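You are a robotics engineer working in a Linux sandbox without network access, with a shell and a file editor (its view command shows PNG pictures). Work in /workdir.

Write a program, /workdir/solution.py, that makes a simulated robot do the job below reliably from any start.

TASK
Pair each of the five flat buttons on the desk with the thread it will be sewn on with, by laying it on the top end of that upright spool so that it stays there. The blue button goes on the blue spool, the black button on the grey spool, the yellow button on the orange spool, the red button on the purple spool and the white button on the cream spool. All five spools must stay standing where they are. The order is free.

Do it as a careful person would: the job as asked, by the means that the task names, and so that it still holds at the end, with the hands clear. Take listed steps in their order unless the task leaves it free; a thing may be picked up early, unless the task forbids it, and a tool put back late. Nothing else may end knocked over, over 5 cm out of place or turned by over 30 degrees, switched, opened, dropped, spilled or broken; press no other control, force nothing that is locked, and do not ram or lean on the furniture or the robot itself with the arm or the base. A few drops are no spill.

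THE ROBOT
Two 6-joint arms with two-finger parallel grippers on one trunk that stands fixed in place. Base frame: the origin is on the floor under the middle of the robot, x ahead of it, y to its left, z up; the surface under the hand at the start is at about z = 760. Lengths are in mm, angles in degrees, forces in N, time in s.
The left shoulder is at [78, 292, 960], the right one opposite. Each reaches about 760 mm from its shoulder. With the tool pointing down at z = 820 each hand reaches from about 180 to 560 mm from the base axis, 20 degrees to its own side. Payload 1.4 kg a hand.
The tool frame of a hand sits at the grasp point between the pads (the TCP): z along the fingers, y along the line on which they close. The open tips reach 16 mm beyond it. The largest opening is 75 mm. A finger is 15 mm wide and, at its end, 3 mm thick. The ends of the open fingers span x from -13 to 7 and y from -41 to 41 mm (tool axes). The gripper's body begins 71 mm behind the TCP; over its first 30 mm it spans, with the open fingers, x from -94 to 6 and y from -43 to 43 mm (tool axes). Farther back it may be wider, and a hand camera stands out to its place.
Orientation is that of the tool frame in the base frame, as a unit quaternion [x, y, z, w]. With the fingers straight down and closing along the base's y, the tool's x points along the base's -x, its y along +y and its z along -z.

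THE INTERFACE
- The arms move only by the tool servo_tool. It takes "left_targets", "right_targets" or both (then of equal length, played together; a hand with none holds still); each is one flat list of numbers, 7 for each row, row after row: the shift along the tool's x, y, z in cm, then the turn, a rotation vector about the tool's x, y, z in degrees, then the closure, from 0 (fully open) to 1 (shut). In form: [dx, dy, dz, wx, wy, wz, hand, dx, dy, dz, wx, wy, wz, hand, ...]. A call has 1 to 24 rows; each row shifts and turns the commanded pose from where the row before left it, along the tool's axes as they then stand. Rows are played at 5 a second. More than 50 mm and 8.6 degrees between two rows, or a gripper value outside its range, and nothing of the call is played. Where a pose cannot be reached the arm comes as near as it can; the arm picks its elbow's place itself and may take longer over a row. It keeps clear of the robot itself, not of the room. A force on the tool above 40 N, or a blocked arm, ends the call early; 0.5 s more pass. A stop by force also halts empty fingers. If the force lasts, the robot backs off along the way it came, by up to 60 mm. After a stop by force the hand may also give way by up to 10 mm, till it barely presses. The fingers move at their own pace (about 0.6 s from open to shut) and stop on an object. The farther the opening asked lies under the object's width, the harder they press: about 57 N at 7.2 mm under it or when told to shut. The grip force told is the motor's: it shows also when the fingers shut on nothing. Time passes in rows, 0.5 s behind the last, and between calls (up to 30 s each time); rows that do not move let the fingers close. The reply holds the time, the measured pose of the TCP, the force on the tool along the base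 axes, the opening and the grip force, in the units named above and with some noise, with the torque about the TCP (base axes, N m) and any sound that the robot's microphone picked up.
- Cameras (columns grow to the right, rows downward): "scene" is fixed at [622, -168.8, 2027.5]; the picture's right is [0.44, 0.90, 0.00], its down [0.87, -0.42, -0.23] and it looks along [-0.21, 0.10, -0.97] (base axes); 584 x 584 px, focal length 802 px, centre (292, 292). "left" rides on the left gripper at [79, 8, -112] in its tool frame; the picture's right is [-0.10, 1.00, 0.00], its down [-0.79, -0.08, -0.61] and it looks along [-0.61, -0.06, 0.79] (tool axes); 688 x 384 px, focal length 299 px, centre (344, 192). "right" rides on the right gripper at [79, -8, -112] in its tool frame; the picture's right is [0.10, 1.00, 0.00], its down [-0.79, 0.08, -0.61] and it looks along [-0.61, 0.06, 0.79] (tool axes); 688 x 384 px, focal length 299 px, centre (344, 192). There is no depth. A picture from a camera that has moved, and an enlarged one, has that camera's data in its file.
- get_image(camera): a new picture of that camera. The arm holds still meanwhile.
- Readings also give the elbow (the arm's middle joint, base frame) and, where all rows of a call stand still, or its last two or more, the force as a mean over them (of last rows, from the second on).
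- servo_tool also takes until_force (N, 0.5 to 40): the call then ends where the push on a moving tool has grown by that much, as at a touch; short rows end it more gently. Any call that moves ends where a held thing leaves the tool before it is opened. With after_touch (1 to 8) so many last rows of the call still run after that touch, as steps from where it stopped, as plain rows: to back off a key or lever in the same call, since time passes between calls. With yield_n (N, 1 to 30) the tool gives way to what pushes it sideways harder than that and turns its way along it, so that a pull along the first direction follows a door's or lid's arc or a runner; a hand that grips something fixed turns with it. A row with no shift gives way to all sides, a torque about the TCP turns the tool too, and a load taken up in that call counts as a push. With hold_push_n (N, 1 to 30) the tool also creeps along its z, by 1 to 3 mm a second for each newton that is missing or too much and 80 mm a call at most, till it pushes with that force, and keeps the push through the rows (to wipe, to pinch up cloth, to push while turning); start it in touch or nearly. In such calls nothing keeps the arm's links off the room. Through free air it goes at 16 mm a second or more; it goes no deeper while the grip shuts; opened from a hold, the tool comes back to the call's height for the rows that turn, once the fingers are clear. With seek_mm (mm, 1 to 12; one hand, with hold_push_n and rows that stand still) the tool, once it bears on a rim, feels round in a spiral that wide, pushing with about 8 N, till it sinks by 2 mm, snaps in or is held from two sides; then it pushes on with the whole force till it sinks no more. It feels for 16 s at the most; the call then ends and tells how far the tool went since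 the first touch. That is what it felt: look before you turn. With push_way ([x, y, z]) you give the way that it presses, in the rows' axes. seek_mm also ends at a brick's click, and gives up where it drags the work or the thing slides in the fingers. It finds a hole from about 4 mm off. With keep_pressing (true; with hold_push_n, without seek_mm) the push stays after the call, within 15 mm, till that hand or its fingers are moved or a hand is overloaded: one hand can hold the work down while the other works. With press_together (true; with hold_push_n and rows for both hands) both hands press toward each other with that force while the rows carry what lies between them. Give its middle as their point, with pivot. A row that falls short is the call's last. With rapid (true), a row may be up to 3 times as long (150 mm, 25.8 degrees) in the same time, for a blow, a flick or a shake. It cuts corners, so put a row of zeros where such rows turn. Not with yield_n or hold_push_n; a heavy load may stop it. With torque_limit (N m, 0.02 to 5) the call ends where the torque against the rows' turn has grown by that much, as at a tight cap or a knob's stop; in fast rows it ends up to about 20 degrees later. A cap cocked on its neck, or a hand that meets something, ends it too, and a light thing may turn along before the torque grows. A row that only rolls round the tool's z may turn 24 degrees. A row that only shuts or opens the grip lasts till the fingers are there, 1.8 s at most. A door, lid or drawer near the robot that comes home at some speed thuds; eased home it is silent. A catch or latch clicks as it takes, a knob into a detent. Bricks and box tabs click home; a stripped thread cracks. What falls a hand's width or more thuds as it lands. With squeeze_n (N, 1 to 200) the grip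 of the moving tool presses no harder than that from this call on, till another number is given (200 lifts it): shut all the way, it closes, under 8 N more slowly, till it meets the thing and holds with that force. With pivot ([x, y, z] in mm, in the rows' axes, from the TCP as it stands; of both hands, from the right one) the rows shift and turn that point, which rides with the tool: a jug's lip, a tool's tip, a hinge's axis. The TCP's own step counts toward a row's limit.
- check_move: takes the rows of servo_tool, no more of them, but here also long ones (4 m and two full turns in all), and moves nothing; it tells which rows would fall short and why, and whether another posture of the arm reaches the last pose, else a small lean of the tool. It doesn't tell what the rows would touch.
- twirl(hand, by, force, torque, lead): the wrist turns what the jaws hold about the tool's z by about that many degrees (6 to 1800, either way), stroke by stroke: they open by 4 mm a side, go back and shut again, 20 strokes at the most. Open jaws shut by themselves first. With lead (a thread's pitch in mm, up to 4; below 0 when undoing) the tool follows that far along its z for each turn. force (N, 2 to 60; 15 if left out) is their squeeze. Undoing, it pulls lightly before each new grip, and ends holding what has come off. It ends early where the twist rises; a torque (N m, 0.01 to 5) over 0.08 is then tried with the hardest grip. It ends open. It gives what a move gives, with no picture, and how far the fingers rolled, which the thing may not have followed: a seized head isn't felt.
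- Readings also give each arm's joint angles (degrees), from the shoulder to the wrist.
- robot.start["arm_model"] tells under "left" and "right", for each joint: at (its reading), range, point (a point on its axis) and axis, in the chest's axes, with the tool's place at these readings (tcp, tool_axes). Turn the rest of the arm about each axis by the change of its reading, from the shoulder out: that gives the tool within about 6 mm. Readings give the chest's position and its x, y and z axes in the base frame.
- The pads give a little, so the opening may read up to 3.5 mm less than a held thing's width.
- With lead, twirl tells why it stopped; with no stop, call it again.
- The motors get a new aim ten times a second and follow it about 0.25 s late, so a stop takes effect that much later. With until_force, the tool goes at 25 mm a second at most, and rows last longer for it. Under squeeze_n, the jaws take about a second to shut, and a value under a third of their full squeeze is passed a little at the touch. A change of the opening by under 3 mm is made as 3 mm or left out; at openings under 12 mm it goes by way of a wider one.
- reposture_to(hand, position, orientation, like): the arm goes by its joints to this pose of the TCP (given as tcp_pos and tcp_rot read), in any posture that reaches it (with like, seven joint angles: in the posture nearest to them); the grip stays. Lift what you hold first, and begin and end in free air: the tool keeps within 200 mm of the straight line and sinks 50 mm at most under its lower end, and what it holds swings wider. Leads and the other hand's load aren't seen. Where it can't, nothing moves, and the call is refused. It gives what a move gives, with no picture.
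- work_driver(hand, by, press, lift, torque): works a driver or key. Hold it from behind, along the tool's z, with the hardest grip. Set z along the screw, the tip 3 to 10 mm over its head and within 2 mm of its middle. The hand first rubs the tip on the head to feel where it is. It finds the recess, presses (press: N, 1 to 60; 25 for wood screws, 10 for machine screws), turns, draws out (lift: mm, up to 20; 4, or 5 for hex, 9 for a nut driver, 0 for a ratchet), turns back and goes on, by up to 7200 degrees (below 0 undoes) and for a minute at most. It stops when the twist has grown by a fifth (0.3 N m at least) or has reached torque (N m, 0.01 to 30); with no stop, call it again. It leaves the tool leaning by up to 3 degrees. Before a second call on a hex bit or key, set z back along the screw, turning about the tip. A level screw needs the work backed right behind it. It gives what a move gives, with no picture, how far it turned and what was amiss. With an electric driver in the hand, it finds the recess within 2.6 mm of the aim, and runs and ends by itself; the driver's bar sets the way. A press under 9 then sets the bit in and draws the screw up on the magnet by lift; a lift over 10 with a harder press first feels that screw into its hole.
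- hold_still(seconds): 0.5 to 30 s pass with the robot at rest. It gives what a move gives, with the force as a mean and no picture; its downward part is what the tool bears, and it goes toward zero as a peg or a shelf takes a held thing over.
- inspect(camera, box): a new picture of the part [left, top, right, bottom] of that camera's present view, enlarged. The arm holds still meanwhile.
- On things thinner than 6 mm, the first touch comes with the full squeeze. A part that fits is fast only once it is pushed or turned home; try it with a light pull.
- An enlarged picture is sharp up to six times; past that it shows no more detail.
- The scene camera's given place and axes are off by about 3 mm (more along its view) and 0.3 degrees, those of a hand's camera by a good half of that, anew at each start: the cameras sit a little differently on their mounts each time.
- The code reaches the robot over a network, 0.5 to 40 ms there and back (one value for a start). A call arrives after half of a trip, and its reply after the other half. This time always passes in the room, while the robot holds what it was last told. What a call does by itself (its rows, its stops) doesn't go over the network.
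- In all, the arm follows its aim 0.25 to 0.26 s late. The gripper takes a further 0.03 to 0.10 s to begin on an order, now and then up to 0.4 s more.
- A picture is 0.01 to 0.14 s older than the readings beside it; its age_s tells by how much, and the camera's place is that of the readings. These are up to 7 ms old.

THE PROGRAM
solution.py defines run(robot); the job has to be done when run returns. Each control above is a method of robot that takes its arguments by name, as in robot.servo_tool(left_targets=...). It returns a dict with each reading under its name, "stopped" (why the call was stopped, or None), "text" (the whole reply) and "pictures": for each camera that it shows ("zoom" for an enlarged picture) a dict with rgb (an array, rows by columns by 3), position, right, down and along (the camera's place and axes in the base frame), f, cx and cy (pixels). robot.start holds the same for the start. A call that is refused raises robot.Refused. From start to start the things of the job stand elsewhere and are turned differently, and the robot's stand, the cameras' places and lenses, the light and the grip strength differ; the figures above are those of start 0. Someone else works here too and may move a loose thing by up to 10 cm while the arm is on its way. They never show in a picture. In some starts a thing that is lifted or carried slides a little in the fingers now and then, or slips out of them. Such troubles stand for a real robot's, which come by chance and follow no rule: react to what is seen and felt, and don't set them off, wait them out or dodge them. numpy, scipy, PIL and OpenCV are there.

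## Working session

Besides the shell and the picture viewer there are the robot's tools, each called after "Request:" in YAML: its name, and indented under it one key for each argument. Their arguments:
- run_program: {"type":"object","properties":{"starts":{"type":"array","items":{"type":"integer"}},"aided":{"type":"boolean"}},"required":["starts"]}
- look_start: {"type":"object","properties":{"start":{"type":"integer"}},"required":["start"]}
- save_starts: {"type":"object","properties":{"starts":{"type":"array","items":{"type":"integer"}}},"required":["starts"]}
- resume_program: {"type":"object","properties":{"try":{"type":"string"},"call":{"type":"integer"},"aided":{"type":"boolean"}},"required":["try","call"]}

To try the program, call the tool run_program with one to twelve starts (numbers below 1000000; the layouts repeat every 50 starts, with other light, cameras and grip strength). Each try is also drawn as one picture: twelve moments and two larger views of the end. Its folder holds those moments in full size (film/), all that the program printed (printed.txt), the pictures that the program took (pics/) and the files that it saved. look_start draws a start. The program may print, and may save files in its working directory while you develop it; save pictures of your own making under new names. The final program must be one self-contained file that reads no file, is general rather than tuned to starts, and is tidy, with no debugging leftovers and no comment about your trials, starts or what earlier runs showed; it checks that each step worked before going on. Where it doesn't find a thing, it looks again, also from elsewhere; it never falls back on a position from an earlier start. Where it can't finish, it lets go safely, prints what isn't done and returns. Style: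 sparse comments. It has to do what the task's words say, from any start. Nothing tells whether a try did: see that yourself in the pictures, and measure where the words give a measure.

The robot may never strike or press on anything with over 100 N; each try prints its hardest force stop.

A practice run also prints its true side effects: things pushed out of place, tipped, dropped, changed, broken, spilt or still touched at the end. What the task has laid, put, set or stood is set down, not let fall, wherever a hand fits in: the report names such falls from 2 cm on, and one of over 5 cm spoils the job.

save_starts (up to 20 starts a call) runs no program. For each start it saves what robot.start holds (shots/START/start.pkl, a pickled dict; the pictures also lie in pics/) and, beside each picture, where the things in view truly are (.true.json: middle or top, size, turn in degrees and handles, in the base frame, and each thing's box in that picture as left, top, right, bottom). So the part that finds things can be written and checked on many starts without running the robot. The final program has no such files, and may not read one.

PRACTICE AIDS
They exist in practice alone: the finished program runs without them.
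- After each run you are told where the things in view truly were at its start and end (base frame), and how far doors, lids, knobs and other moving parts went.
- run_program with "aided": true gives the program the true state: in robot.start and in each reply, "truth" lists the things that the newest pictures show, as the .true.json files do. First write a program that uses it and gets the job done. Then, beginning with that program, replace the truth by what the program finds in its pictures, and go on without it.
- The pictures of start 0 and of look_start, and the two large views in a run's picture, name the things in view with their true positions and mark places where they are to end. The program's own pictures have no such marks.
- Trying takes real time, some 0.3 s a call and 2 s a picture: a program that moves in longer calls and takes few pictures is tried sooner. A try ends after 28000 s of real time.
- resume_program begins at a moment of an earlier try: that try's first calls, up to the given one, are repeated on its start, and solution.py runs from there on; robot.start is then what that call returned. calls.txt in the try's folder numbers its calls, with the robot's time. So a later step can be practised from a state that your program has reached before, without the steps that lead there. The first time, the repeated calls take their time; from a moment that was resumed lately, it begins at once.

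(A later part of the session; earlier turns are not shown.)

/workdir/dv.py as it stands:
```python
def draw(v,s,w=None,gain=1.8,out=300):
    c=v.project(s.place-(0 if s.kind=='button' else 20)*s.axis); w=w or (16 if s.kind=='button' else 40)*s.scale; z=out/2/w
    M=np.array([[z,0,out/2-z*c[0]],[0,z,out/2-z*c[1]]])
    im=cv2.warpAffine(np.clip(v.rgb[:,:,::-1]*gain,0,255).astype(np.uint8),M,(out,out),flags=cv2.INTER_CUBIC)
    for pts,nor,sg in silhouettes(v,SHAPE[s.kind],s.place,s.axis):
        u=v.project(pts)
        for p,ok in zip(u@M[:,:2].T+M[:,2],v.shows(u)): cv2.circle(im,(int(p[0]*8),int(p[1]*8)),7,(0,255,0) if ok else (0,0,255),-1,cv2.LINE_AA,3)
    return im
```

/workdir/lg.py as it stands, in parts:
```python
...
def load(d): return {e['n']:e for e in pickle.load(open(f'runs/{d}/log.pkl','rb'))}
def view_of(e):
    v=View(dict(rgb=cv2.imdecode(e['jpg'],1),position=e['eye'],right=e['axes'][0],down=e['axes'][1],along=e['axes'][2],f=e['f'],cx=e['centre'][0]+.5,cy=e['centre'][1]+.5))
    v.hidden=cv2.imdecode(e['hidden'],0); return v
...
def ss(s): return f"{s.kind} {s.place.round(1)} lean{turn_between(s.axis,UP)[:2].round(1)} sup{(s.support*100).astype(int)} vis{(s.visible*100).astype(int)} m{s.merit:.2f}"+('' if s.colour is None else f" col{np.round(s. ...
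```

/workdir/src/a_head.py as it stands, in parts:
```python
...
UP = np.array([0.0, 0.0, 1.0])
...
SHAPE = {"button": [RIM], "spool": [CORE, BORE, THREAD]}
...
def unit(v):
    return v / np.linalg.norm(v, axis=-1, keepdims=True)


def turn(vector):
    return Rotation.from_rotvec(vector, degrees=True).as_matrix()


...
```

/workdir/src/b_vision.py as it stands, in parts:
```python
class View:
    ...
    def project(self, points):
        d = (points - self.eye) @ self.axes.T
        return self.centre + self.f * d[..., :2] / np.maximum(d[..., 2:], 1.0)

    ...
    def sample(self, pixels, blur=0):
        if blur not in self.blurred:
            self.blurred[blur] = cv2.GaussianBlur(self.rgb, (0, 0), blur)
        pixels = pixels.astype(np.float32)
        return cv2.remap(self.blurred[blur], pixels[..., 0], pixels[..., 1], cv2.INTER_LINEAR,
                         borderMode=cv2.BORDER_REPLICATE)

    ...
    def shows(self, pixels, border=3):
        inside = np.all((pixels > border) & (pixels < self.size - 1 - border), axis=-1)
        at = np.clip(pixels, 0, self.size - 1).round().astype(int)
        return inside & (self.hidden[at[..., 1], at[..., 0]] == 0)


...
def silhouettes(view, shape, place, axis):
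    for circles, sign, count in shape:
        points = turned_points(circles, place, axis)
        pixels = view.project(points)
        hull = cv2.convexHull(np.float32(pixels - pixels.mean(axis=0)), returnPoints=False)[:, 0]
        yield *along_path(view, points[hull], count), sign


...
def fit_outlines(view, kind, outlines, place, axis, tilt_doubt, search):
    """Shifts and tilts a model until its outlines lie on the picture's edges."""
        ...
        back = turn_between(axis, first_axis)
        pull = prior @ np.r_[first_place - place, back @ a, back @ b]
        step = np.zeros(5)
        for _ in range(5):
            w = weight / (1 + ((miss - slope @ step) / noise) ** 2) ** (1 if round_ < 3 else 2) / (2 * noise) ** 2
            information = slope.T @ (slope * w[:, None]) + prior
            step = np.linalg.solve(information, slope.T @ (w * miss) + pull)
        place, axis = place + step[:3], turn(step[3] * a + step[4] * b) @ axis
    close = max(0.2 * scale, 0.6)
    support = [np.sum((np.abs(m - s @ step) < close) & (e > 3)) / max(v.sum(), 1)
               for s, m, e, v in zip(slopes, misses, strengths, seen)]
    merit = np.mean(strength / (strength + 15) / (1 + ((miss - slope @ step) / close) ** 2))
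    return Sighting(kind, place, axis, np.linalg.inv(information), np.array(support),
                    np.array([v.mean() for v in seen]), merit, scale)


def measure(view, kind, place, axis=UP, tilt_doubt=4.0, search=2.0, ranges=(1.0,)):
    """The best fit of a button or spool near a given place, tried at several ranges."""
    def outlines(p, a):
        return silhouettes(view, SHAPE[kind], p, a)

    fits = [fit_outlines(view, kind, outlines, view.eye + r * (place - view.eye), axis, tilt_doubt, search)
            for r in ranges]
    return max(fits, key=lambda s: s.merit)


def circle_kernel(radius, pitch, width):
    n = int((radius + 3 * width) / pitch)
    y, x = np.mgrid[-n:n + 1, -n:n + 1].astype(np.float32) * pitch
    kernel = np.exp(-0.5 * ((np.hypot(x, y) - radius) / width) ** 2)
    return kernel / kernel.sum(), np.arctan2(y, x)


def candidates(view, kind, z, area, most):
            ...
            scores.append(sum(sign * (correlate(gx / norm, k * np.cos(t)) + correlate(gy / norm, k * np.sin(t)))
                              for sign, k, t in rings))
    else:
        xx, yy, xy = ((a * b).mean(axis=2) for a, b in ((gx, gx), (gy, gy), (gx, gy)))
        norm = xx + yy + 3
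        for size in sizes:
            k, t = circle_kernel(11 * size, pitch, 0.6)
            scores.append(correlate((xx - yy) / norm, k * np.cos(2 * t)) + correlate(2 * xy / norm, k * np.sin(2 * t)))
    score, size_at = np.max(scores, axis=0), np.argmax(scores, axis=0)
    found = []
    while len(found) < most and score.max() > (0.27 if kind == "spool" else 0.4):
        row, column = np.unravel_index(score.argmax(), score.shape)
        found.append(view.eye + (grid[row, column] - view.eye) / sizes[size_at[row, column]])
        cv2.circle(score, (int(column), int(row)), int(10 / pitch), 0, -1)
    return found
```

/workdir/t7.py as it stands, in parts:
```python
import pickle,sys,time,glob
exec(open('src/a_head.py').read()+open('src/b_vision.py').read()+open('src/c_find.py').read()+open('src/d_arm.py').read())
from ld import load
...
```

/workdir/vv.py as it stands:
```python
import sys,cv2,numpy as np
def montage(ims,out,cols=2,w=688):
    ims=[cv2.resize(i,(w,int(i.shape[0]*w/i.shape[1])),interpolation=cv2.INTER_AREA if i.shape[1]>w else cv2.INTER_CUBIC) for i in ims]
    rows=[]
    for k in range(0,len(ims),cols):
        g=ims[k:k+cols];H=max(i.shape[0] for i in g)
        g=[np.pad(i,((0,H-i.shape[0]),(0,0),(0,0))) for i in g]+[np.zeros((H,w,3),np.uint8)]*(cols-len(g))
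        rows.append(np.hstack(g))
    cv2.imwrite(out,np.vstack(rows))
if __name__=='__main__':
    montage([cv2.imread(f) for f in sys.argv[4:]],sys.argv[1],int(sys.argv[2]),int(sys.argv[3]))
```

View /workdir/v/a.png

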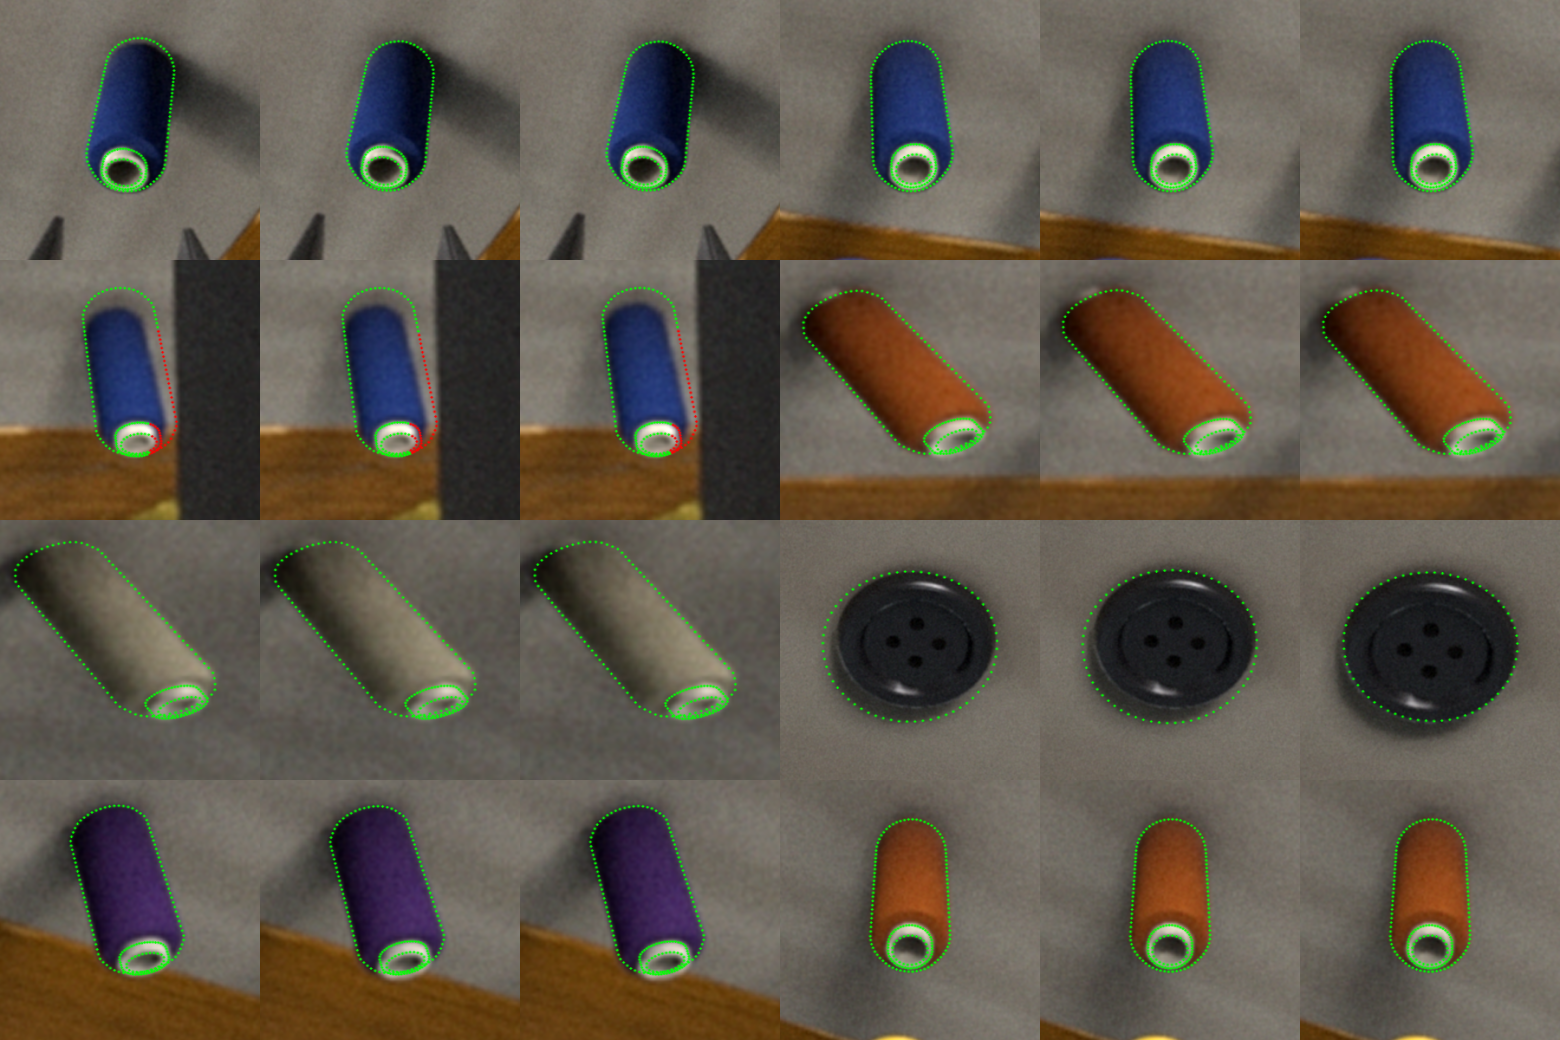

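```bash
cd /workdir && sed -n '150,330p' runs/009_start0/printed.txt | grep -v "seen \|dshift" | cut -c1-170
```

```text
   #26 OUT white button [582.2 132.7 787.7] lean[ 0.2 -0.8] sup[70] vis[100] m0.43 col[29 -4 -4] mv[0. 0.]
   #26 OUT blue button [ 729.  -227.1  804. ] lean[-1.7 -5.7] sup[73] vis[100] m0.44 col[ 60  -7 -48] mv[0. 0.]
   #26 ok  yellow button [647.8 -57.3 801.5] lean[ 0.1 -2.2] sup[68] vis[100] m0.39 col[-1  3 20] mv[0. 0.]
   #26 ok  red button [450.8  97.8 760.1] lean[-0.4  1.2] sup[95] vis[100] m0.54 col[ 17 156   2] mv[-0.5  0.4]
   #26 OUT black button [ 708.9 -172.3  751. ] lean[ 0.3 -0.4] sup[67] vis[100] m0.35 col[-37   0  16] mv[0. 0.]
   #27 HELD [ 3.1  0.6 18.5] axis[-16.1  -1.8 -55. ] open 20.6 button [513.1 -45.5 865.3] lean[-3.  2.] sup[94] vis[84] m0.54
the right arm cannot reach [623. -63. 840.]
  gap 40 -> 40.6 force 0.1 
  travel right to [420.1 -97.9 910. ] miss[ 1.5  0.8 -5. ] t=106.3
  travel right to [ 225 -500  960] miss[ 1.3  3.1 -1.1] t=110.0
SURVEY lost {('spool', 'orange')} paired [] real 157
PLAN red left 24 -17 real 157
  travel left to [368.2 119.  869.9] miss[-1.5  1.6  0.6] t=120.3
   #28 ok  cream spool [472.6 225.9 805.7] lean[ 0.6 -3.9] sup[91 95 89] vis[100 100 100] m0.51 col[4 2 9] mv[0.2 0.4]
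   #28 ok  purple spool [545.9  97.5 802.8] lean[ 0.3 -2.9] sup[100  75  96] vis[100 100 100] m0.67 col[-49  37 -71] mv[-0.1  0.2]
   #28 ok  white button [356.  170.2 755.4] lean[ 0.1 -1.4] sup[100] vis[100] m0.76 col[50 -3 -7] mv[ 0.2 -0.1]
   #28 ok  red button [442.  100.1 753.1] lean[-1.1 -1.9] sup[95] vis[100] m0.63 col[ 19 124  -5] mv[-0.3 -0.4]
PLAN red left 24 -17 real 162
  travel left to [454.1  92.9 861.9] miss[-2.2 -2.8  4. ] t=123.2
  step to [454.1  92.9 839.9] miss[-1.  -1.9  1.8] rot[-0.2 -0.1 -0.2] lag[-0.2  0.2 -0.1  0.   0.1 -0. ] F[-4.6, 2.8, 1.0]
   #29 ok  cream spool [478.2 219.8 814.9] lean[ 0.2 -0.4] sup[ 95 100  78] vis[100 100  73] m0.46 col[3 1 9] mv[-0.1  0.1]
   #29 ok  yellow button [544.3 -74.  801.4] lean[-2.5 -3.7] sup[85] vis[100] m0.60 col[41 13 82] mv[ 12.5 -12.9]
   #29 ok  red button [456.3  93.4 758.8] lean[ 0.3 -0.4] sup[100] vis[100] m0.65 col[ 18 132  -4] mv[ 0.3 -0.1]
   #29 OUT black button [534.2  98.3 780. ] lean[-0.1  0.8] sup[78] vis[81] m0.34 col[-45  37 -81] mv[0. 0.]
  step to [454.5  92.8 831.9] miss[-3.6  0.3 -2.2] rot[ 0.5  0.5 -0.3] lag[-0.3  0.2 -0.3 -0.2 -0.   0.1] F[-2.7, 0.1, 0.5]
   #30 ok  red button [454.6  93.7 763.9] lean[0.6 0. ] sup[98] vis[100] m0.68 mv[ 0.4 -0. ]
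   target in tool [25.4  1.4 78.2] tip z 66.7
  step to [454.8  92.8 831.9] miss[-0.3  1.5 -1.4] rot[0.1 0.2 0.2] lag[-0.2  0.1 -0.4 -0.1 -0.   0. ] F[-4.3, 1.7, -0.2]
   #31 ok  red button [453.9  92.4 762.8] lean[0.6 0.1] sup[96] vis[100] m0.67 mv[-0.1 -0.1]
   target in tool [30.1 -1.8 77.7] tip z 68.0
  HOME red h=70 True miss[ 0.2  1.8 -2. ]
  step to [454.7  92.8 796.9] miss[ 3.4 -1.4  3.2] rot[-0.1 -0.5  0. ] lag[-0.2  0.2  0.  -0.2 -0.1  0. ] F[2.9, -1.9, 1.0]
   #32 ok  red button [453.3  92.1 762.3] lean[0.3 0.3] sup[98] vis[100] m0.67 mv[-0.3 -0. ]
   target in tool [22.6 -0.6 48. ] tip z 37.9
  step to [454.4  92.7 796.9] miss[ 3.7 -0.2  1.8] rot[-0.  -0.3  0.2] lag[-0.2  0.   0.6 -0.4 -0.2  0. ] F[2.0, -1.5, 0.1]
   #33 ok  red button [454.5  92.7 762.3] lean[0.3 0.3] sup[98] vis[100] m0.68 mv[ 0.2 -0.1]
   target in tool [20.8 -0.9 47.1] tip z 36.3
  step to [454.6  92.6 796.9] miss[-0.9  0.3 -1.5] rot[-0.2  0.3 -0.1] lag[-0.1 -0.1  0.5 -0.4  0.   0.1] F[6.8, -3.3, -1.4]
   #34 ok  red button [454.3  92.1 762.4] lean[0.2 0.4] sup[96] vis[100] m0.66 mv[ 0.1 -0.2]
   target in tool [15.6 -0.3 46. ] tip z 33.2
  HOME red h=35 True miss[-0.6  0.7 -1.8]
  step to [454.7  92.5 770.9] miss[-0.7  1.4 -0. ] rot[ 0.1 -0.   0.2] lag[-0.   0.1  0.2 -0.3 -0.1  0. ] F[-2.9, 1.7, 2.4]
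   #35 ok  red button [454.5  93.1 761.1] lean[-0.1 -0. ] sup[96] vis[100] m0.60 mv[-0.3  0.2]
   target in tool [ 6.2 -0.4 23.8] tip z 9.1
  HOME red h=9 True miss[-0.3  0.5  0.1]
  step to [454.4  92.7 764.9] miss[ 0.6 -0.3  0.5] rot[ 0.1 -0.1 -0. ] lag[-0.   0.1  0.2 -0.3 -0.1  0. ] F[-0.1, -0.2, 1.8]
  step to [454.4  92.7 761.9] miss[ 0.4 -0.9  2.4] rot[ 0.1 -0.1 -0.1] lag[-0.   0.1  0.2 -0.3 -0.1  0. ] F[0.2, 1.0, 2.7]
  step to [454.4  92.7 758.9] miss[1.1 0.3 5.3] rot[ 0.1 -0.2 -0. ] lag[-0.   0.1  0.2 -0.3 -0.1  0. ] F[1.1, -1.1, 5.0]
   #36 ok  red button [455.4  92.6 761.5] lean[ 0.  -0.1] sup[95] vis[100] m0.58 mv[ 0.2 -0.1]
   target in tool [ 4.4 -0.2 17.2] tip z 2.3
  gap 0 -> 20.6 force 21.3 
   #37 HELD [ 5.  -0.8 16.7] axis[-23.4  -0.1 -52.3] open 20.6 button [454.1  91.  762.2] lean[0.4 0.1] sup[96] vis[85] m0.47
  step to [453.1  92.2 861.9] miss[-1.4  1.3 -5.7] rot[ 0.3  0.2 -0.1] lag[-0.   0.1  0.2 -0.3 -0.1  0. ] F[0.3, -0.4, -2.7]
   #38 HELD [ 4.9 -0.8 17.1] axis[-22.9  -0.6 -52.5] open 20.6 button [452.8  92.1 855.6] lean[-0.1  0.5] sup[91] vis[87] m0.53
  travel left to [555.5  93.1 861.9] miss[-1.6 -0.3  5.8] t=140.2
   #39 ok  purple spool [557.4  94.3 818.4] lean[0.4 0.3] sup[100 100  98] vis[100 100 100] m0.69 col[-42  36 -79] mv[ 0.2 -0.1]
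   #39 ok  black button [ 652.2 -101.4  793.3] lean[-0.4 -1. ] sup[71] vis[100] m0.39 col[ 0  1 -1] mv[164.9 128.8]
   #39 ok  yellow button [651.7 -28.  802.7] lean[-1.8 -1.1] sup[75] vis[100] m0.47 col[-11   2  16] mv[107.7  38. ]
   #39 OUT white button [649.9 -42.9 808.6] lean[-1.7 -1. ] sup[82] vis[90] m0.33 col[9 0 5] mv[0. 0.]
   #40 HELD [ 5.5 -0.7 15.8] axis[-23.4  -0.6 -52.3] open 20.6 button [549.1  92.4 869. ] lean[-0.3  1.2] sup[87] vis[84] m0.48
  step to [555.7  93.  840. ] miss[-1.6  0.5  1.6] rot[0.3 0.1 0. ] lag[-0.1  0.3 -0.2 -0.2 -0.2 -0. ] F[-8.8, 3.7, -0.8]
   #41 ok  purple spool [553.9  93.8 820.7] lean[0.6 0.9] sup[97 75 98] vis[100 100 100] m0.61 mv[0. 0.]
   target in tool [14.2 -0.2 37.5] tip z 81.0
  HOME purple h=22 True miss[-0.8 -0.4 -0.6]
  step to [555.7  93.  825. ] miss[ 1.4 -1.1  3.4] rot[-0.3 -0.1 -0.1] lag[-0.1  0.1  0.6 -0.7 -0.   0. ] F[9.2, -3.7, 0.5]
   #42 ok  purple spool [555.1  92.9 819.2] lean[0.3 0.7] sup[ 97  93 100] vis[70 66 88] m0.49 mv[ 0.2 -0.1]
   target in tool [11.9 -0.1 25.7] tip z 69.3
  step to [555.9  92.9 825. ] miss[ 0.4  0.5 -3.3] rot[-0.   0.1  0.1] lag[ 0.  -0.1  0.6 -0.5  0.  -0. ] F[7.9, -3.9, 1.1]
   #43 ok  purple spool [555.   93.6 819. ] lean[0.2 0.5] sup[ 95   0 100] vis[41  0 81] m0.35 mv[-0.1  0.1]
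   target in tool [ 8.  -0.4 20.3] tip z 62.7
  step to [555.8  93.  825. ] miss[-0.5  0.3 -4.4] rot[0.3 0.3 0.1] lag[-0.  -0.5  0.6 -0.4 -0.1 -0.1] F[9.3, -4.3, -1.5]
   #44 ok  purple spool [554.8  92.9 819. ] lean[0.1 0.4] sup[100   0 100] vis[31  0 80] m0.34 mv[-0.  -0.1]
   target in tool [ 6.7 -1.2 19.8] tip z 61.7
  step to [555.8  92.9 825. ] miss[-0.8  0.5 -2.6] rot[0.1 0.3 0.1] lag[-0.  -0.7  0.6 -0.4 -0.1 -0.1] F[7.7, -2.2, -0.1]
   #45 ok  purple spool [554.8  93.  818.5] lean[0.1 0.3] sup[100   0 100] vis[41  0 81] m0.35 mv[-0.3  0.1]
   target in tool [ 7.4 -1.3 21.6] tip z 63.6
  step to [555.5  93.  825. ] miss[0.  0.7 0.2] rot[0.  0.1 0. ] lag[ 0.  -0.8  0.7 -0.6 -0.1 -0.1] F[6.5, -3.0, 0.1]
   #46 ok  purple spool [555.3  93.  818.6] lean[0.1 0.3] sup[ 92 100 100] vis[52 41 84] m0.42 mv[ 0.2 -0.1]
   target in tool [ 8.9 -1.2 24.4] tip z 66.8
  HOME purple h=7 True miss[-0.2  0.6  0.2]
  step to [555.7  92.9 819.5] miss[ 0.2  0.4 -0.8] rot[ 0.  -0.2  0. ] lag[ 0.1 -0.6  0.3 -0.2 -0.1 -0.1] F[10.4, -3.5, 1.1]
   #47 ok  purple spool [555.   92.8 817.4] lean[0.1 0.2] sup[100   0 100] vis[29  0 80] m0.33 mv[-0.5  0.1]
   target in tool [ 7.3 -1.1 18. ] tip z 60.3
  HOME purple h=1.5 True miss[ 0.8  0.2 -0.7]
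  gap 40.0 -> 39.4 force 0.1 
  step to [555.6  94.5 861.9] miss[-0.7 -1.  -0.2] rot[ 0.1  0.2 -0.1] lag[ 0.1 -0.6  0.3 -0.2 -0.1 -0.1] F[13.8, -5.3, 0.4]
   #48 ok  red button [556.1  92.3 821.6] lean[ 0.3 -0.1] sup[93] vis[100] m0.68 mv[ 0.5 -0.2]
  travel left to [455.3 135.3 910. ] miss[ 1.7 -1.  -4.9] t=152.5
  travel left to [225 500 960] miss[ 1.9 -4.1 -0.4] t=156.0
SURVEY lost {('spool', 'orange')} paired ['red'] real 221
PLAN white left 12 -15 real 221
  travel left to [277.6 183.2 869.9] miss[-3.   2.3  0.2] t=167.0
   #49 OUT black button [494.5 107.  799.8] lean[1.1 0.7] sup[97] vis[59] m0.36 col[-58  33 -77] mv[0. 0.]
   #49 ok  white button [360.5 156.  760.3] lean[0.7 0.1] sup[98] vis[100] m0.76 col[54 -3 -7] mv[-0. -0.]
PLAN white left 12 -15 real 225
  travel left to [364.6 160.3 861.9] miss[-2.8 -0.6 -1.1] t=170.2
  step to [364.6 160.3 839.9] miss[ 0.2 -0.6  1.3] rot[0.  0.2 0.3] lag[-0.  -0.   0.3 -0.3 -0.  -0.2] F[-0.5, -1.4, 2.4]
   #50 ok  cream spool [481.  221.7 815.6] lean[ 0.6 -1. ] sup[97 87 75] vis[100 100 100] m0.47 col[4 1 9] mv[0.3 0.2]
   #50 OUT black button [515.4 109.3 791.8] lean[-0.   2.5] sup[76] vis[100] m0.41 col[-59  37 -82] mv[0. 0.]
   #50 ok  white button [365.8 162.3 761.3] lean[0.  0.3] sup[93] vis[100] m0.75 col[58 -3 -7] mv[-0.3 -0.1]
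  step to [364.4 160.1 831.9] miss[ 0.5  0.3 -0.1] rot[ 0.1 -0.1  0. ] lag[-0.  -0.1  0.4 -0.4 -0.1 -0.2] F[0.3, 0.3, 1.7]
   #51 ok  white button [363.1 159.7 764.3] lean[-0.9 -0.9] sup[100] vis[100] m0.74 mv[-0.  -0.1]
   target in tool [18.3 -1.2 81.5] tip z 68.5
  HOME white h=70 True miss[ 0.6  0.8 -1.5]
  step to [364.3 160.  796.9] miss[0.6 0.4 1.2] rot[0.2 0.  0. ] lag[-0.  -0.1  0.6 -0.6 -0.2 -0.2] F[-1.0, -0.4, 2.7]
   #52 ok  white button [363.4 159.8 762.8] lean[-0.8 -0.4] sup[100] vis[100] m0.74 mv[-0.1 -0. ]
   target in tool [11.4 -1.  49.7] tip z 36.0
  HOME white h=35 True miss[0.9 0.8 1. ]
  step to [364.2 160.  770.9] miss[-0.1  0.5 -0.1] rot[ 0. -0.  0.] lag[ 0.  -0.   0.5 -0.6 -0.2 -0.2] F[0.7, -1.2, 3.5]
   #53 ok  white button [363.2 159.1 762.4] lean[-0.8 -0.2] sup[100] vis[100] m0.73 mv[-0.2 -0.1]
   target in tool [ 5.1 -1.2 23.2] tip z 8.7
  HOME white h=9 True miss[ 0.5  1.2 -0.3]
  step to [364.  159.9 764.9] miss[-0.9  0.6  0.4] rot[-0.   0.1 -0.2] lag[ 0.  -0.   0.5 -0.6 -0.2 -0.2] F[1.5, -0.4, 1.4]
  step to [364.  159.9 761.9] miss[-0.3  0.8  1.9] rot[-0.1 -0.  -0.1] lag[ 0.  -0.   0.5 -0.6 -0.2 -0.2] F[-2.6, 1.3, 6.0]
  step to [364.  159.9 758.9] miss[-0.6  0.3  4.8] rot[ 0.1 -0.  -0.2] lag[ 0.  -0.   0.5 -0.6 -0.2 -0.2] F[-1.5, 1.5, 5.7]
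   #54 ok  white button [363.4 158.8 762.2] lean[-0.8  0.1] sup[100] vis[100] m0.71 mv[-0.  -0.1]
   target in tool [ 3.1 -1.1 16.3] tip z 1.6
  gap 0 -> 20.6 force 21.4 
   #55 HELD [ 3.4 -0.6 15.9] axis[-11.9  -0.2 -56.1] open 20.6 button [364.7 162.  761.9] lean[-0.5  0.2] sup[96] vis[79] m0.55
  step to [362.4 163.2 861.9] miss[-1.8 -0.2 -5.6] rot[ 0.1  0.3 -0. ] lag[ 0.  -0.   0.5 -0.6 -0.2 -0.2] F[0.3, -0.2, -1.9]
   #56 HELD [ 2.4 -0.9 17.9] axis[-11.6   1.3 -56.1] open 20.6 button [364.  161.1 855.2] lean[ 1.  -0.1] sup[100] vis[81] m0.54
  travel left to [476.5 218.9 861.9] miss[-0.5 -0.9  2.4] t=185.3
   #57 ok  cream spool [477.7 218.8 817.7] lean[-0.7  0.4] sup[ 91 100  85] vis[100 100 100] m0.52 col[-8  1 10] mv[-0.3  0.4]
   #57 ok  red button [592.7  66.6 791.1] lean[-0.4  0.9] sup[71] vis[100] m0.47 col[ 39  79 -23] mv[ 0.4 -0.4]
   #57 OUT black button [535.3 111.5 791.5] lean[0.9 1.3] sup[83] vis[65] m0.34 col[-97  31 -73] mv[0. 0.]
   #58 HELD [ 2.6 -0.8 17.5] axis[-12.    1.2 -56. ] open 20.6 button [475.3 219.6 864.6] lean[ 1.5 -0.5] sup[98] vis[81] m0.52
  step to [476.2 219.3 840. ] miss[ 0.2 -0.9  2.2] rot[-0.  -0.  -0.2] lag[-0.1  0.1  0.3 -0.3  0.   0.1] F[2.3, -0.2, 2.2]
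   #59 ok  cream spool [475.8 218.7 817.4] lean[-0.3 -0.1] sup[95 83 80] vis[100 100 100] m0.47 mv[-0.3 -0. ]
   target in tool [ 8.9 -0.6 42.8] tip z 84.8
  HOME cream h=22 True miss[ 0.8 -0.2  2.2]
  step to [475.9 219.3 825. ] miss[0.3 0.2 0.8] rot[-0.2  0.  -0.3] lag[ 0.   0.1  0.4 -0.4  0.2  0.3] F[1.2, -0.1, 2.3]
   #60 ok  cream spool [477.7 218.9 815.4] lean[-0.3 -0.8] sup[100 100  76] vis[43 20 78] m0.24 mv[-0.  0.]
   target in tool [ 4.6 -0.8 26.8] tip z 68.3
```

View /workdir/runs/009_start0/fits1.jpg

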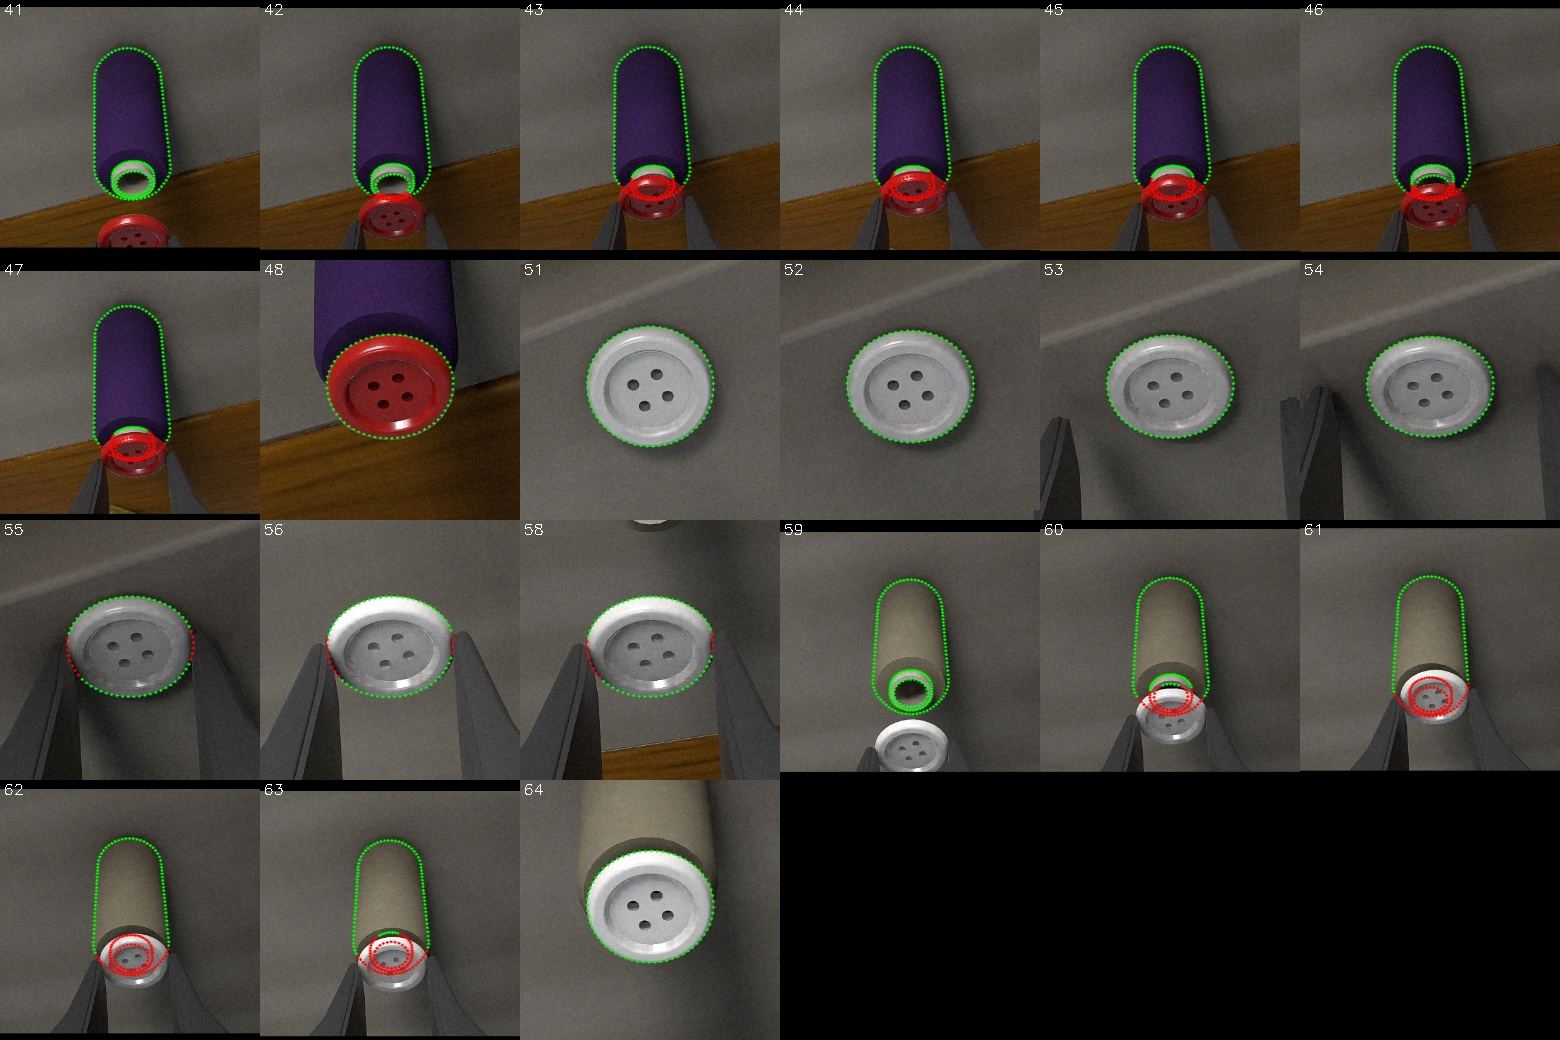

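```bash
cd /workdir && cat > t11.py <<'E'
from lg import *
L=load('009_start0'); ims=[]
for n,g,ax in [(10,[2.7,0.6,16.7],[-17,0,-54]),(11,[2.7,0.6,16.7],[-17,0,-54]),(13,[2.7,0.6,16.7],[-17,0,-54]),(24,[4.1,1,16.9],[-17,0,-54]),(25,[4.1,1,16.9],[-17,0,-54]),(27,[4.1,1,16.9],[-17,0,-54]),(37,[4.4,-.2,17.2],[-23,0,-52]),(38,[4.4,-.2,17.2],[-23,0,-52]),(40,[4.4,-.2,17.2],[-23,0,-52]),(55,[3.1,-1.1,16.3],[-12,0,-56]),(56,[3.1,-1.1,16.3],[-12,0,-56]),(58,[3.1,-1.1,16.3],[-12,0,-56])]:
    e=L[n];v=view_of(e); v.hidden[:]=0
    F=[measure(v,'button',e['tcp']+e['rot']@(np.array(g)+[x,y,0]),e['rot']@unit(np.array(ax,float)),10,1.5) for x in(-2,0,2) for y in(-2,0,2)]
    F.sort(key=lambda s:-s.merit)
    print(n,*[f"{((s.place-e['tcp'])@e['rot']).round(1)} {(s.axis@e['rot']*57.3)[:2].round(1)} m{s.merit:.2f} s{s.support[0]:.2f} |" for s in (F[0],F[3],F[6])])
    ims.append(draw(v,F[0]))
montage([np.ascontiguousarray(i) for i in ims],'v/a.png',6,260)
E
python t11.py; python -c "
from lg import *
L=load('009_start0')
montage([np.clip(view_of(L[n]).rgb[:,150:540,::-1]*2,0,255).astype(np.uint8) for n in (10,11,13,15)],'v/b.png',4,390)"
```

```text
10 [ 0.9  0.4 19.4] [-16.7  -0.8] m0.53 s0.91 | [ 2.2 -0.7 17.3] [-18.1  -7.1] m0.33 s0.61 | [ 0.5  2.5 20.7] [-18.3   1. ] m0.22 s0.44 |
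11 [ 1.3  0.4 18.8] [-16.2  -0.2] m0.67 s0.94 | [-1.4 -0.  21.4] [-24.2  -3.9] m0.43 s0.73 | [ 2.5  2.9 17.7] [-17.1   0.6] m0.21 s0.34 |
13 [ 1.2  0.5 19. ] [-14.6  -0.2] m0.67 s0.94 | [-0.9  0.1 20.4] [-23.9  -3.3] m0.43 s0.67 | [ 3.9 -0.8 16.8] [-20.4  -4.7] m0.24 s0.44 |
24 [ 3.5  0.5 17.8] [-17.2  -0.4] m0.61 s0.92 | [ 1.7  0.7 22.5] [-21.4   0.3] m0.51 s0.80 | [ 5.4  2.2 16.6] [-25.8  -8.2] m0.33 s0.53 |
25 [ 3.   0.5 18.9] [-16.3  -0.3] m0.66 s0.94 | [-1.7  0.6 24.5] [-24.7  -1.7] m0.51 s0.80 | [ 2.9  2.5 20.5] [-21.5 -11.3] m0.36 s0.48 |
27 [ 2.9  0.6 18.9] [-15.9  -1.7] m0.59 s0.91 | [ 1.1  0.7 23.4] [-19.3   0.4] m0.50 s0.77 | [ 5.2  2.4 16.6] [-23.7 -10.9] m0.36 s0.55 |
37 [ 5.  -0.9 16.7] [-23.3   0.1] m0.53 s0.89 | [ 9.1  0.  10.9] [-30.2   1.4] m0.34 s0.61 | [ 2.4  1.  23.4] [-24.9  -4.1] m0.25 s0.55 |
38 [ 5.7 -0.7 15.7] [-23.8  -0.3] m0.59 s0.84 | [ 1.5 -1.4 24.2] [-23.3   0.5] m0.46 s0.72 | [11.3  2.2  7.6] [-31.5  -6.8] m0.34 s0.52 |
40 [ 5.7 -0.7 15.6] [-23.5  -0.4] m0.56 s0.86 | [ 2.8 -1.2 21.9] [-24.8   0. ] m0.43 s0.69 | [ 1.8 -2.1 19. ] [-27.6   0.3] m0.31 s0.58 |
55 [ 3.4 -0.6 15.8] [-12.   -0.2] m0.61 s0.91 | [-1.7 -2.  25.4] [-9.4  6. ] m0.42 s0.70 | [ 2.3  0.5 14.5] [-18.4  -3.6] m0.29 s0.61 |
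56 [ 2.3 -0.9 18. ] [-11.5   1.3] m0.63 s0.97 | [ 1.3 -0.8 20.4] [-12.7  -1.9] m0.50 s0.67 | [ 1.1  0.1 17.9] [-21.6   0.1] m0.31 s0.53 |
58 [ 2.6 -0.8 17.5] [-12.    1.3] m0.60 s0.95 | [ 1.1 -1.1 21.3] [-15.2   1.5] m0.53 s0.70 | [-0.3 -2.9 22.6] [-13.9  -1.6] m0.21 s0.39 |
```

View /workdir/v/b.png

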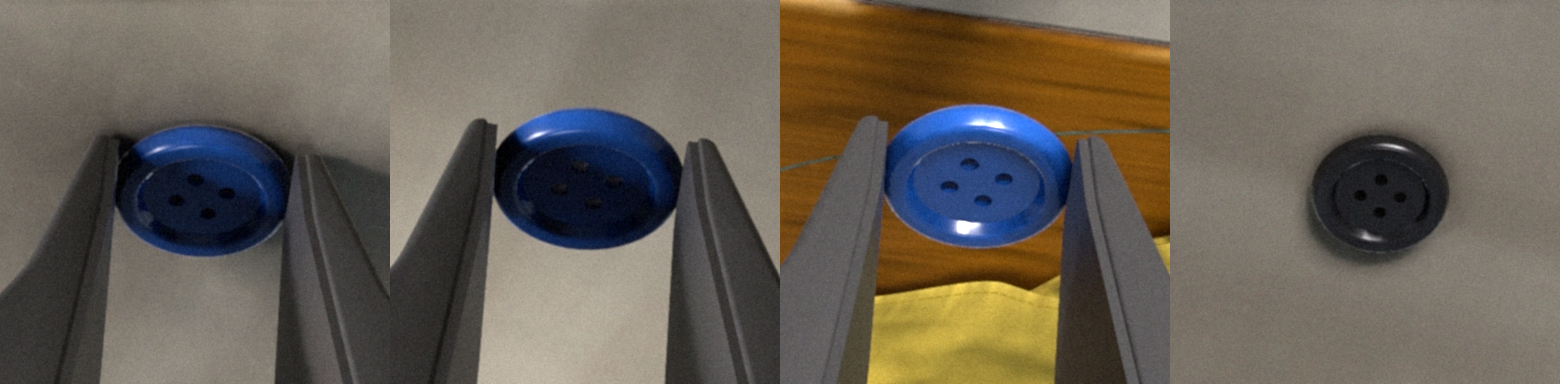

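```bash
cd /workdir && python - <<'E'
s=open('src/b_vision.py').read()
a=s.index('def measure(');b=s.index('def circle_kernel')
s=s[:a]+'''def best_overlay(view, kind, place, axis, reach, depth):
    """Tries the outline at each shift within reach and each range within a share; returns the best place."""
    scale, centre = view.scale(place), view.project(place)
    pitch = max((0.3 if kind == "button" else 0.45) * scale, 0.7)
    samples = [((pixel - centre) / pitch, round(np.arctan2(normal[1], normal[0]) * 12 / np.pi), sign)
               for points, normals, sign in silhouettes(view, SHAPE[kind], place, axis)
               for pixel, normal in zip(view.project(points), normals)]
    offsets = np.array([sample[0] for sample in samples])
    n, extent = int(reach * scale / pitch) + 1, np.abs(offsets).max()
    border = int(extent * (1 + depth)) + 2
    cells = np.arange(-n - border, n + border + 1) * pitch
    pixels = centre + np.stack(np.meshgrid(cells, cells), axis=-1)
    patch, shown = view.sample(pixels, float(np.clip(round(1.2 * pitch) / 2, 0.5, 4))), view.shows(pixels)
    gx, gy = (cv2.Sobel(patch, -1, *d) / 4 for d in ((1, 0), (0, 1)))
    mix = np.float32(4 / 3 * np.eye(3) - 1 / 3)  # the same weighting of hue as in find_edges
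    xx, yy, xy = (((a @ mix) * b).sum(axis=2) for a, b in ((gx, gx), (gy, gy), (gx, gy)))
    edge = np.sqrt(xx + yy)
    edge = edge / (edge + 12) / (xx + yy + 1e-3) ** 2
    responses = {}
    for way, sign in {sample[1:] for sample in samples}:
        c, s = np.float32([np.cos(way * np.pi / 12), np.sin(way * np.pi / 12)])
        response = edge * (c * c * xx + 2 * c * s * xy + s * s * yy) ** 2
        if sign:
            response *= sign * (c * gx[..., 1:] + s * gy[..., 1:]).sum(axis=2) < 0
        responses[way, sign] = np.where(shown, response, 0.15)
    best = -1, place
    for size in np.linspace(1 - depth, 1 + depth, 2 * int(depth * extent / 1.5) + 3):
        corners = np.round(offsets * size).astype(int) + border
        score = sum(responses[sample[1:]][y:y + 2 * n + 1, x:x + 2 * n + 1] for (x, y), sample in zip(corners, samples))
        if score.max() > best[0]:
            row, column = np.unravel_index(score.argmax(), score.shape)
            moved = place + np.array([column - n, row - n]) @ view.axes[:2] * pitch / scale
            best = score.max(), view.eye + (moved - view.eye) / size
    return best[1]


def measure(view, kind, place, axis=UP, reach=3.0, depth=0.08, tilt_doubt=4.0):
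    """The best fit of a button or spool near a given place."""
    def outlines(p, a):
        return silhouettes(view, SHAPE[kind], p, a)

    place = best_overlay(view, kind, place, axis, reach, depth)
    return fit_outlines(view, kind, outlines, place, axis, tilt_doubt, 1.0 if kind == "button" else 2.0)


'''+s[b:]
s=s.replace("close = max(0.2 * scale, 0.6)","close = max(0.2 * scale, 0.85)")
s=s.replace('''    score, size_at = np.max(scores, axis=0), np.argmax(scores, axis=0)
''','''    score = np.max(scores, axis=0)
''').replace("found.append(view.eye + (grid[row, column] - view.eye) / sizes[size_at[row, column]])","found.append(grid[row, column])")
open('src/b_vision.py','w').write(s)
E
cat > t11.py <<'E'
from lg import *
L=load('009_start0'); ims=[]
for n,g,ax in [(10,[2.7,0.6,16.7],[-17,0,-54]),(11,[2.7,0.6,16.7],[-17,0,-54]),(13,[2.7,0.6,16.7],[-17,0,-54]),(24,[4.1,1,16.9],[-17,0,-54]),(25,[4.1,1,16.9],[-17,0,-54]),(27,[4.1,1,16.9],[-17,0,-54]),(37,[4.4,-.2,17.2],[-23,0,-52]),(38,[4.4,-.2,17.2],[-23,0,-52]),(40,[4.4,-.2,17.2],[-23,0,-52]),(55,[3.1,-1.1,16.3],[-12,0,-56]),(56,[3.1,-1.1,16.3],[-12,0,-56]),(58,[3.1,-1.1,16.3],[-12,0,-56])]:
    e=L[n];v=view_of(e); v.hidden[:]=0; t=time.time()
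    F=[measure(v,'button',e['tcp']+e['rot']@(np.array(g)+[x,y,0]),e['rot']@turn([0,2*x,0])@unit(np.array(ax,float)),8,0.05,10) for x in(-3,0,3) for y in(-2,0,2)]
    F.sort(key=lambda s:-s.merit)
    print(n,*[f"{((s.place-e['tcp'])@e['rot']).round(1)} {(s.axis@e['rot']*57.3)[:2].round(1)} m{s.merit:.2f} s{s.support[0]:.2f} |" for s in (F[0],F[4],F[8])],round((time.time()-t)/9,2))
for n,key in [(2,('spool','blue')),(12,('spool','blue')),(1,('spool','blue')),(1,('spool','orange')),(14,('spool','cream')),(15,('button','black')),(14,('button','black')),(26,('spool','purple')),(26,('spool','orange')),(9,('button','blue')),(61,('spool','cream')),(47,('spool','purple'))]:
    v=view_of(L[n]); p=L[n]['places'][key]; t=time.time()
    s=measure(v,key[0],p,reach=25); print(n,key,ss(s),round(time.time()-t,2)); ims.append(draw(v,s))
montage([np.ascontiguousarray(i) for i in ims],'v/a.png',6,260)
E
python t11.py
```

```text
10 [ 0.9  0.4 19.5] [-16.6  -0.7] m0.53 s0.95 | [ 0.8  0.4 19.7] [-16.5  -0.7] m0.53 s0.92 | [ 0.9  0.4 19.4] [-16.7  -0.6] m0.53 s0.91 | 0.02
11 [ 1.3  0.4 18.9] [-16.2  -0.2] m0.68 s0.94 | [ 1.4  0.4 18.7] [-16.3  -0.2] m0.67 s0.94 | [ 1.3  0.4 18.8] [-16.2  -0.2] m0.67 s0.94 | 0.02
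13 [ 1.1  0.5 19.1] [-14.6  -0.2] m0.68 s0.94 | [ 1.2  0.5 19.1] [-14.6  -0.2] m0.67 s0.92 | [ 1.1  0.5 19.1] [-14.6  -0.2] m0.67 s0.95 | 0.02
24 [ 3.4  0.5 18.1] [-17.   -0.4] m0.61 s0.94 | [ 3.4  0.5 17.9] [-17.1  -0.4] m0.61 s0.94 | [ 3.5  0.5 17.8] [-17.2  -0.5] m0.61 s0.92 | 0.02
25 [ 3.   0.5 18.9] [-16.3  -0.3] m0.66 s0.94 | [ 2.9  0.5 19. ] [-16.3  -0.3] m0.66 s0.94 | [ 3.1  0.5 18.8] [-16.4  -0.3] m0.66 s0.94 | 0.02
27 [ 2.9  0.6 19. ] [-15.7  -1.6] m0.60 s0.94 | [ 0.6  0.7 22.9] [-13.7   0. ] m0.54 s0.88 | [ 1.5  0.7 22.7] [-19.7  -0.1] m0.50 s0.77 | 0.02
37 [ 5.5 -0.7 15.7] [-23.7  -0.8] m0.54 s0.95 | [ 4.9 -0.9 16.9] [-23.2   0.2] m0.53 s0.88 | [ 3.6 -1.3 20.2] [-26.    1.3] m0.42 s0.69 | 0.02
38 [ 5.7 -0.8 15.7] [-23.6  -0.5] m0.59 s0.91 | [ 5.8 -0.7 15.5] [-23.7  -0.5] m0.59 s0.86 | [ 5.8 -0.7 15.5] [-24.2  -0.3] m0.57 s0.81 | 0.02
40 [ 5.7 -0.7 15.6] [-23.6   0. ] m0.55 s0.84 | [ 5.8 -0.7 15.4] [-23.7   0. ] m0.55 s0.81 | [ 3.4 -1.3 20.8] [-25.4   1.1] m0.42 s0.62 | 0.02
55 [ 3.3 -0.6 16. ] [-11.8  -0.2] m0.61 s0.92 | [ 3.4 -0.6 15.8] [-12.   -0.2] m0.61 s0.89 | [ 0.8 -1.2 21.9] [-15.9   1.8] m0.47 s0.75 | 0.02
56 [ 2.3 -0.9 18.1] [-11.4   1.3] m0.63 s0.97 | [ 0.4 -1.1 22.8] [-15.6   0.7] m0.56 s0.73 | [-0.3 -0.9 22.6] [-8.9 -0.4] m0.50 s0.78 | 0.02
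58 [ 2.6 -0.8 17.5] [-12.1   1.2] m0.60 s0.94 | [ 1.3 -1.1 20.9] [-15.5   1.3] m0.54 s0.70 | [ 0.6 -1.2 22.2] [-14.8   1.9] m0.53 s0.67 | 0.02
2 ('spool', 'blue') spool [ 534.8 -271.2  815. ] lean[-1.4  4.3] sup[60 75 97] vis[100 100 100] m0.48 0.21
12 ('spool', 'blue') spool [ 534.1 -259.3  815.7] lean[1.6 0.1] sup[64 83 98] vis[100 100 100] m0.49 0.19
1 ('spool', 'blue') spool [ 531.2 -268.4  820.7] lean[0.3 2.4] sup[80 42 88] vis[75 87 75] m0.37 0.09
1 ('spool', 'orange') spool [509.8 -29.5 807.8] lean[0.8 1.4] sup[70 70 94] vis[100 100 100] m0.45 0.08
14 ('spool', 'cream') spool [462.1 190.6 834.7] lean[0.5 0.9] sup[ 0  0 49] vis[ 0  0 59] m0.08 0.07
15 ('button', 'black') button [ 451.6 -194.6  759.7] lean[-0.5 -1.1] sup[100] vis[100] m0.46 0.03
14 ('button', 'black') button [ 446.9 -204.3  755.5] lean[0.9 1.5] sup[90] vis[100] m0.50 0.01
26 ('spool', 'purple') spool [556.1  99.3 816.1] lean[ 1.7 -1.4] sup[60 45 89] vis[100 100 100] m0.44 0.12
26 ('spool', 'orange') spool [510.3 -42.  817.9] lean[ 0.4 -0.7] sup[ 79  75 100] vis[100 100 100] m0.47 0.19
9 ('button', 'blue') button [ 433.4 -320.5  761.8] lean[-0.4 -0.2] sup[89] vis[100] m0.46 0.03
61 ('spool', 'cream') spool [477.6 218.7 812.1] lean[0.4 1.5] sup[ 0  0 83] vis[ 0  0 73] m0.12 0.17
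47 ('spool', 'purple') spool [555.   92.8 817.4] lean[0.1 0.2] sup[100   0 100] vis[29  0 80] m0.33 0.2
```

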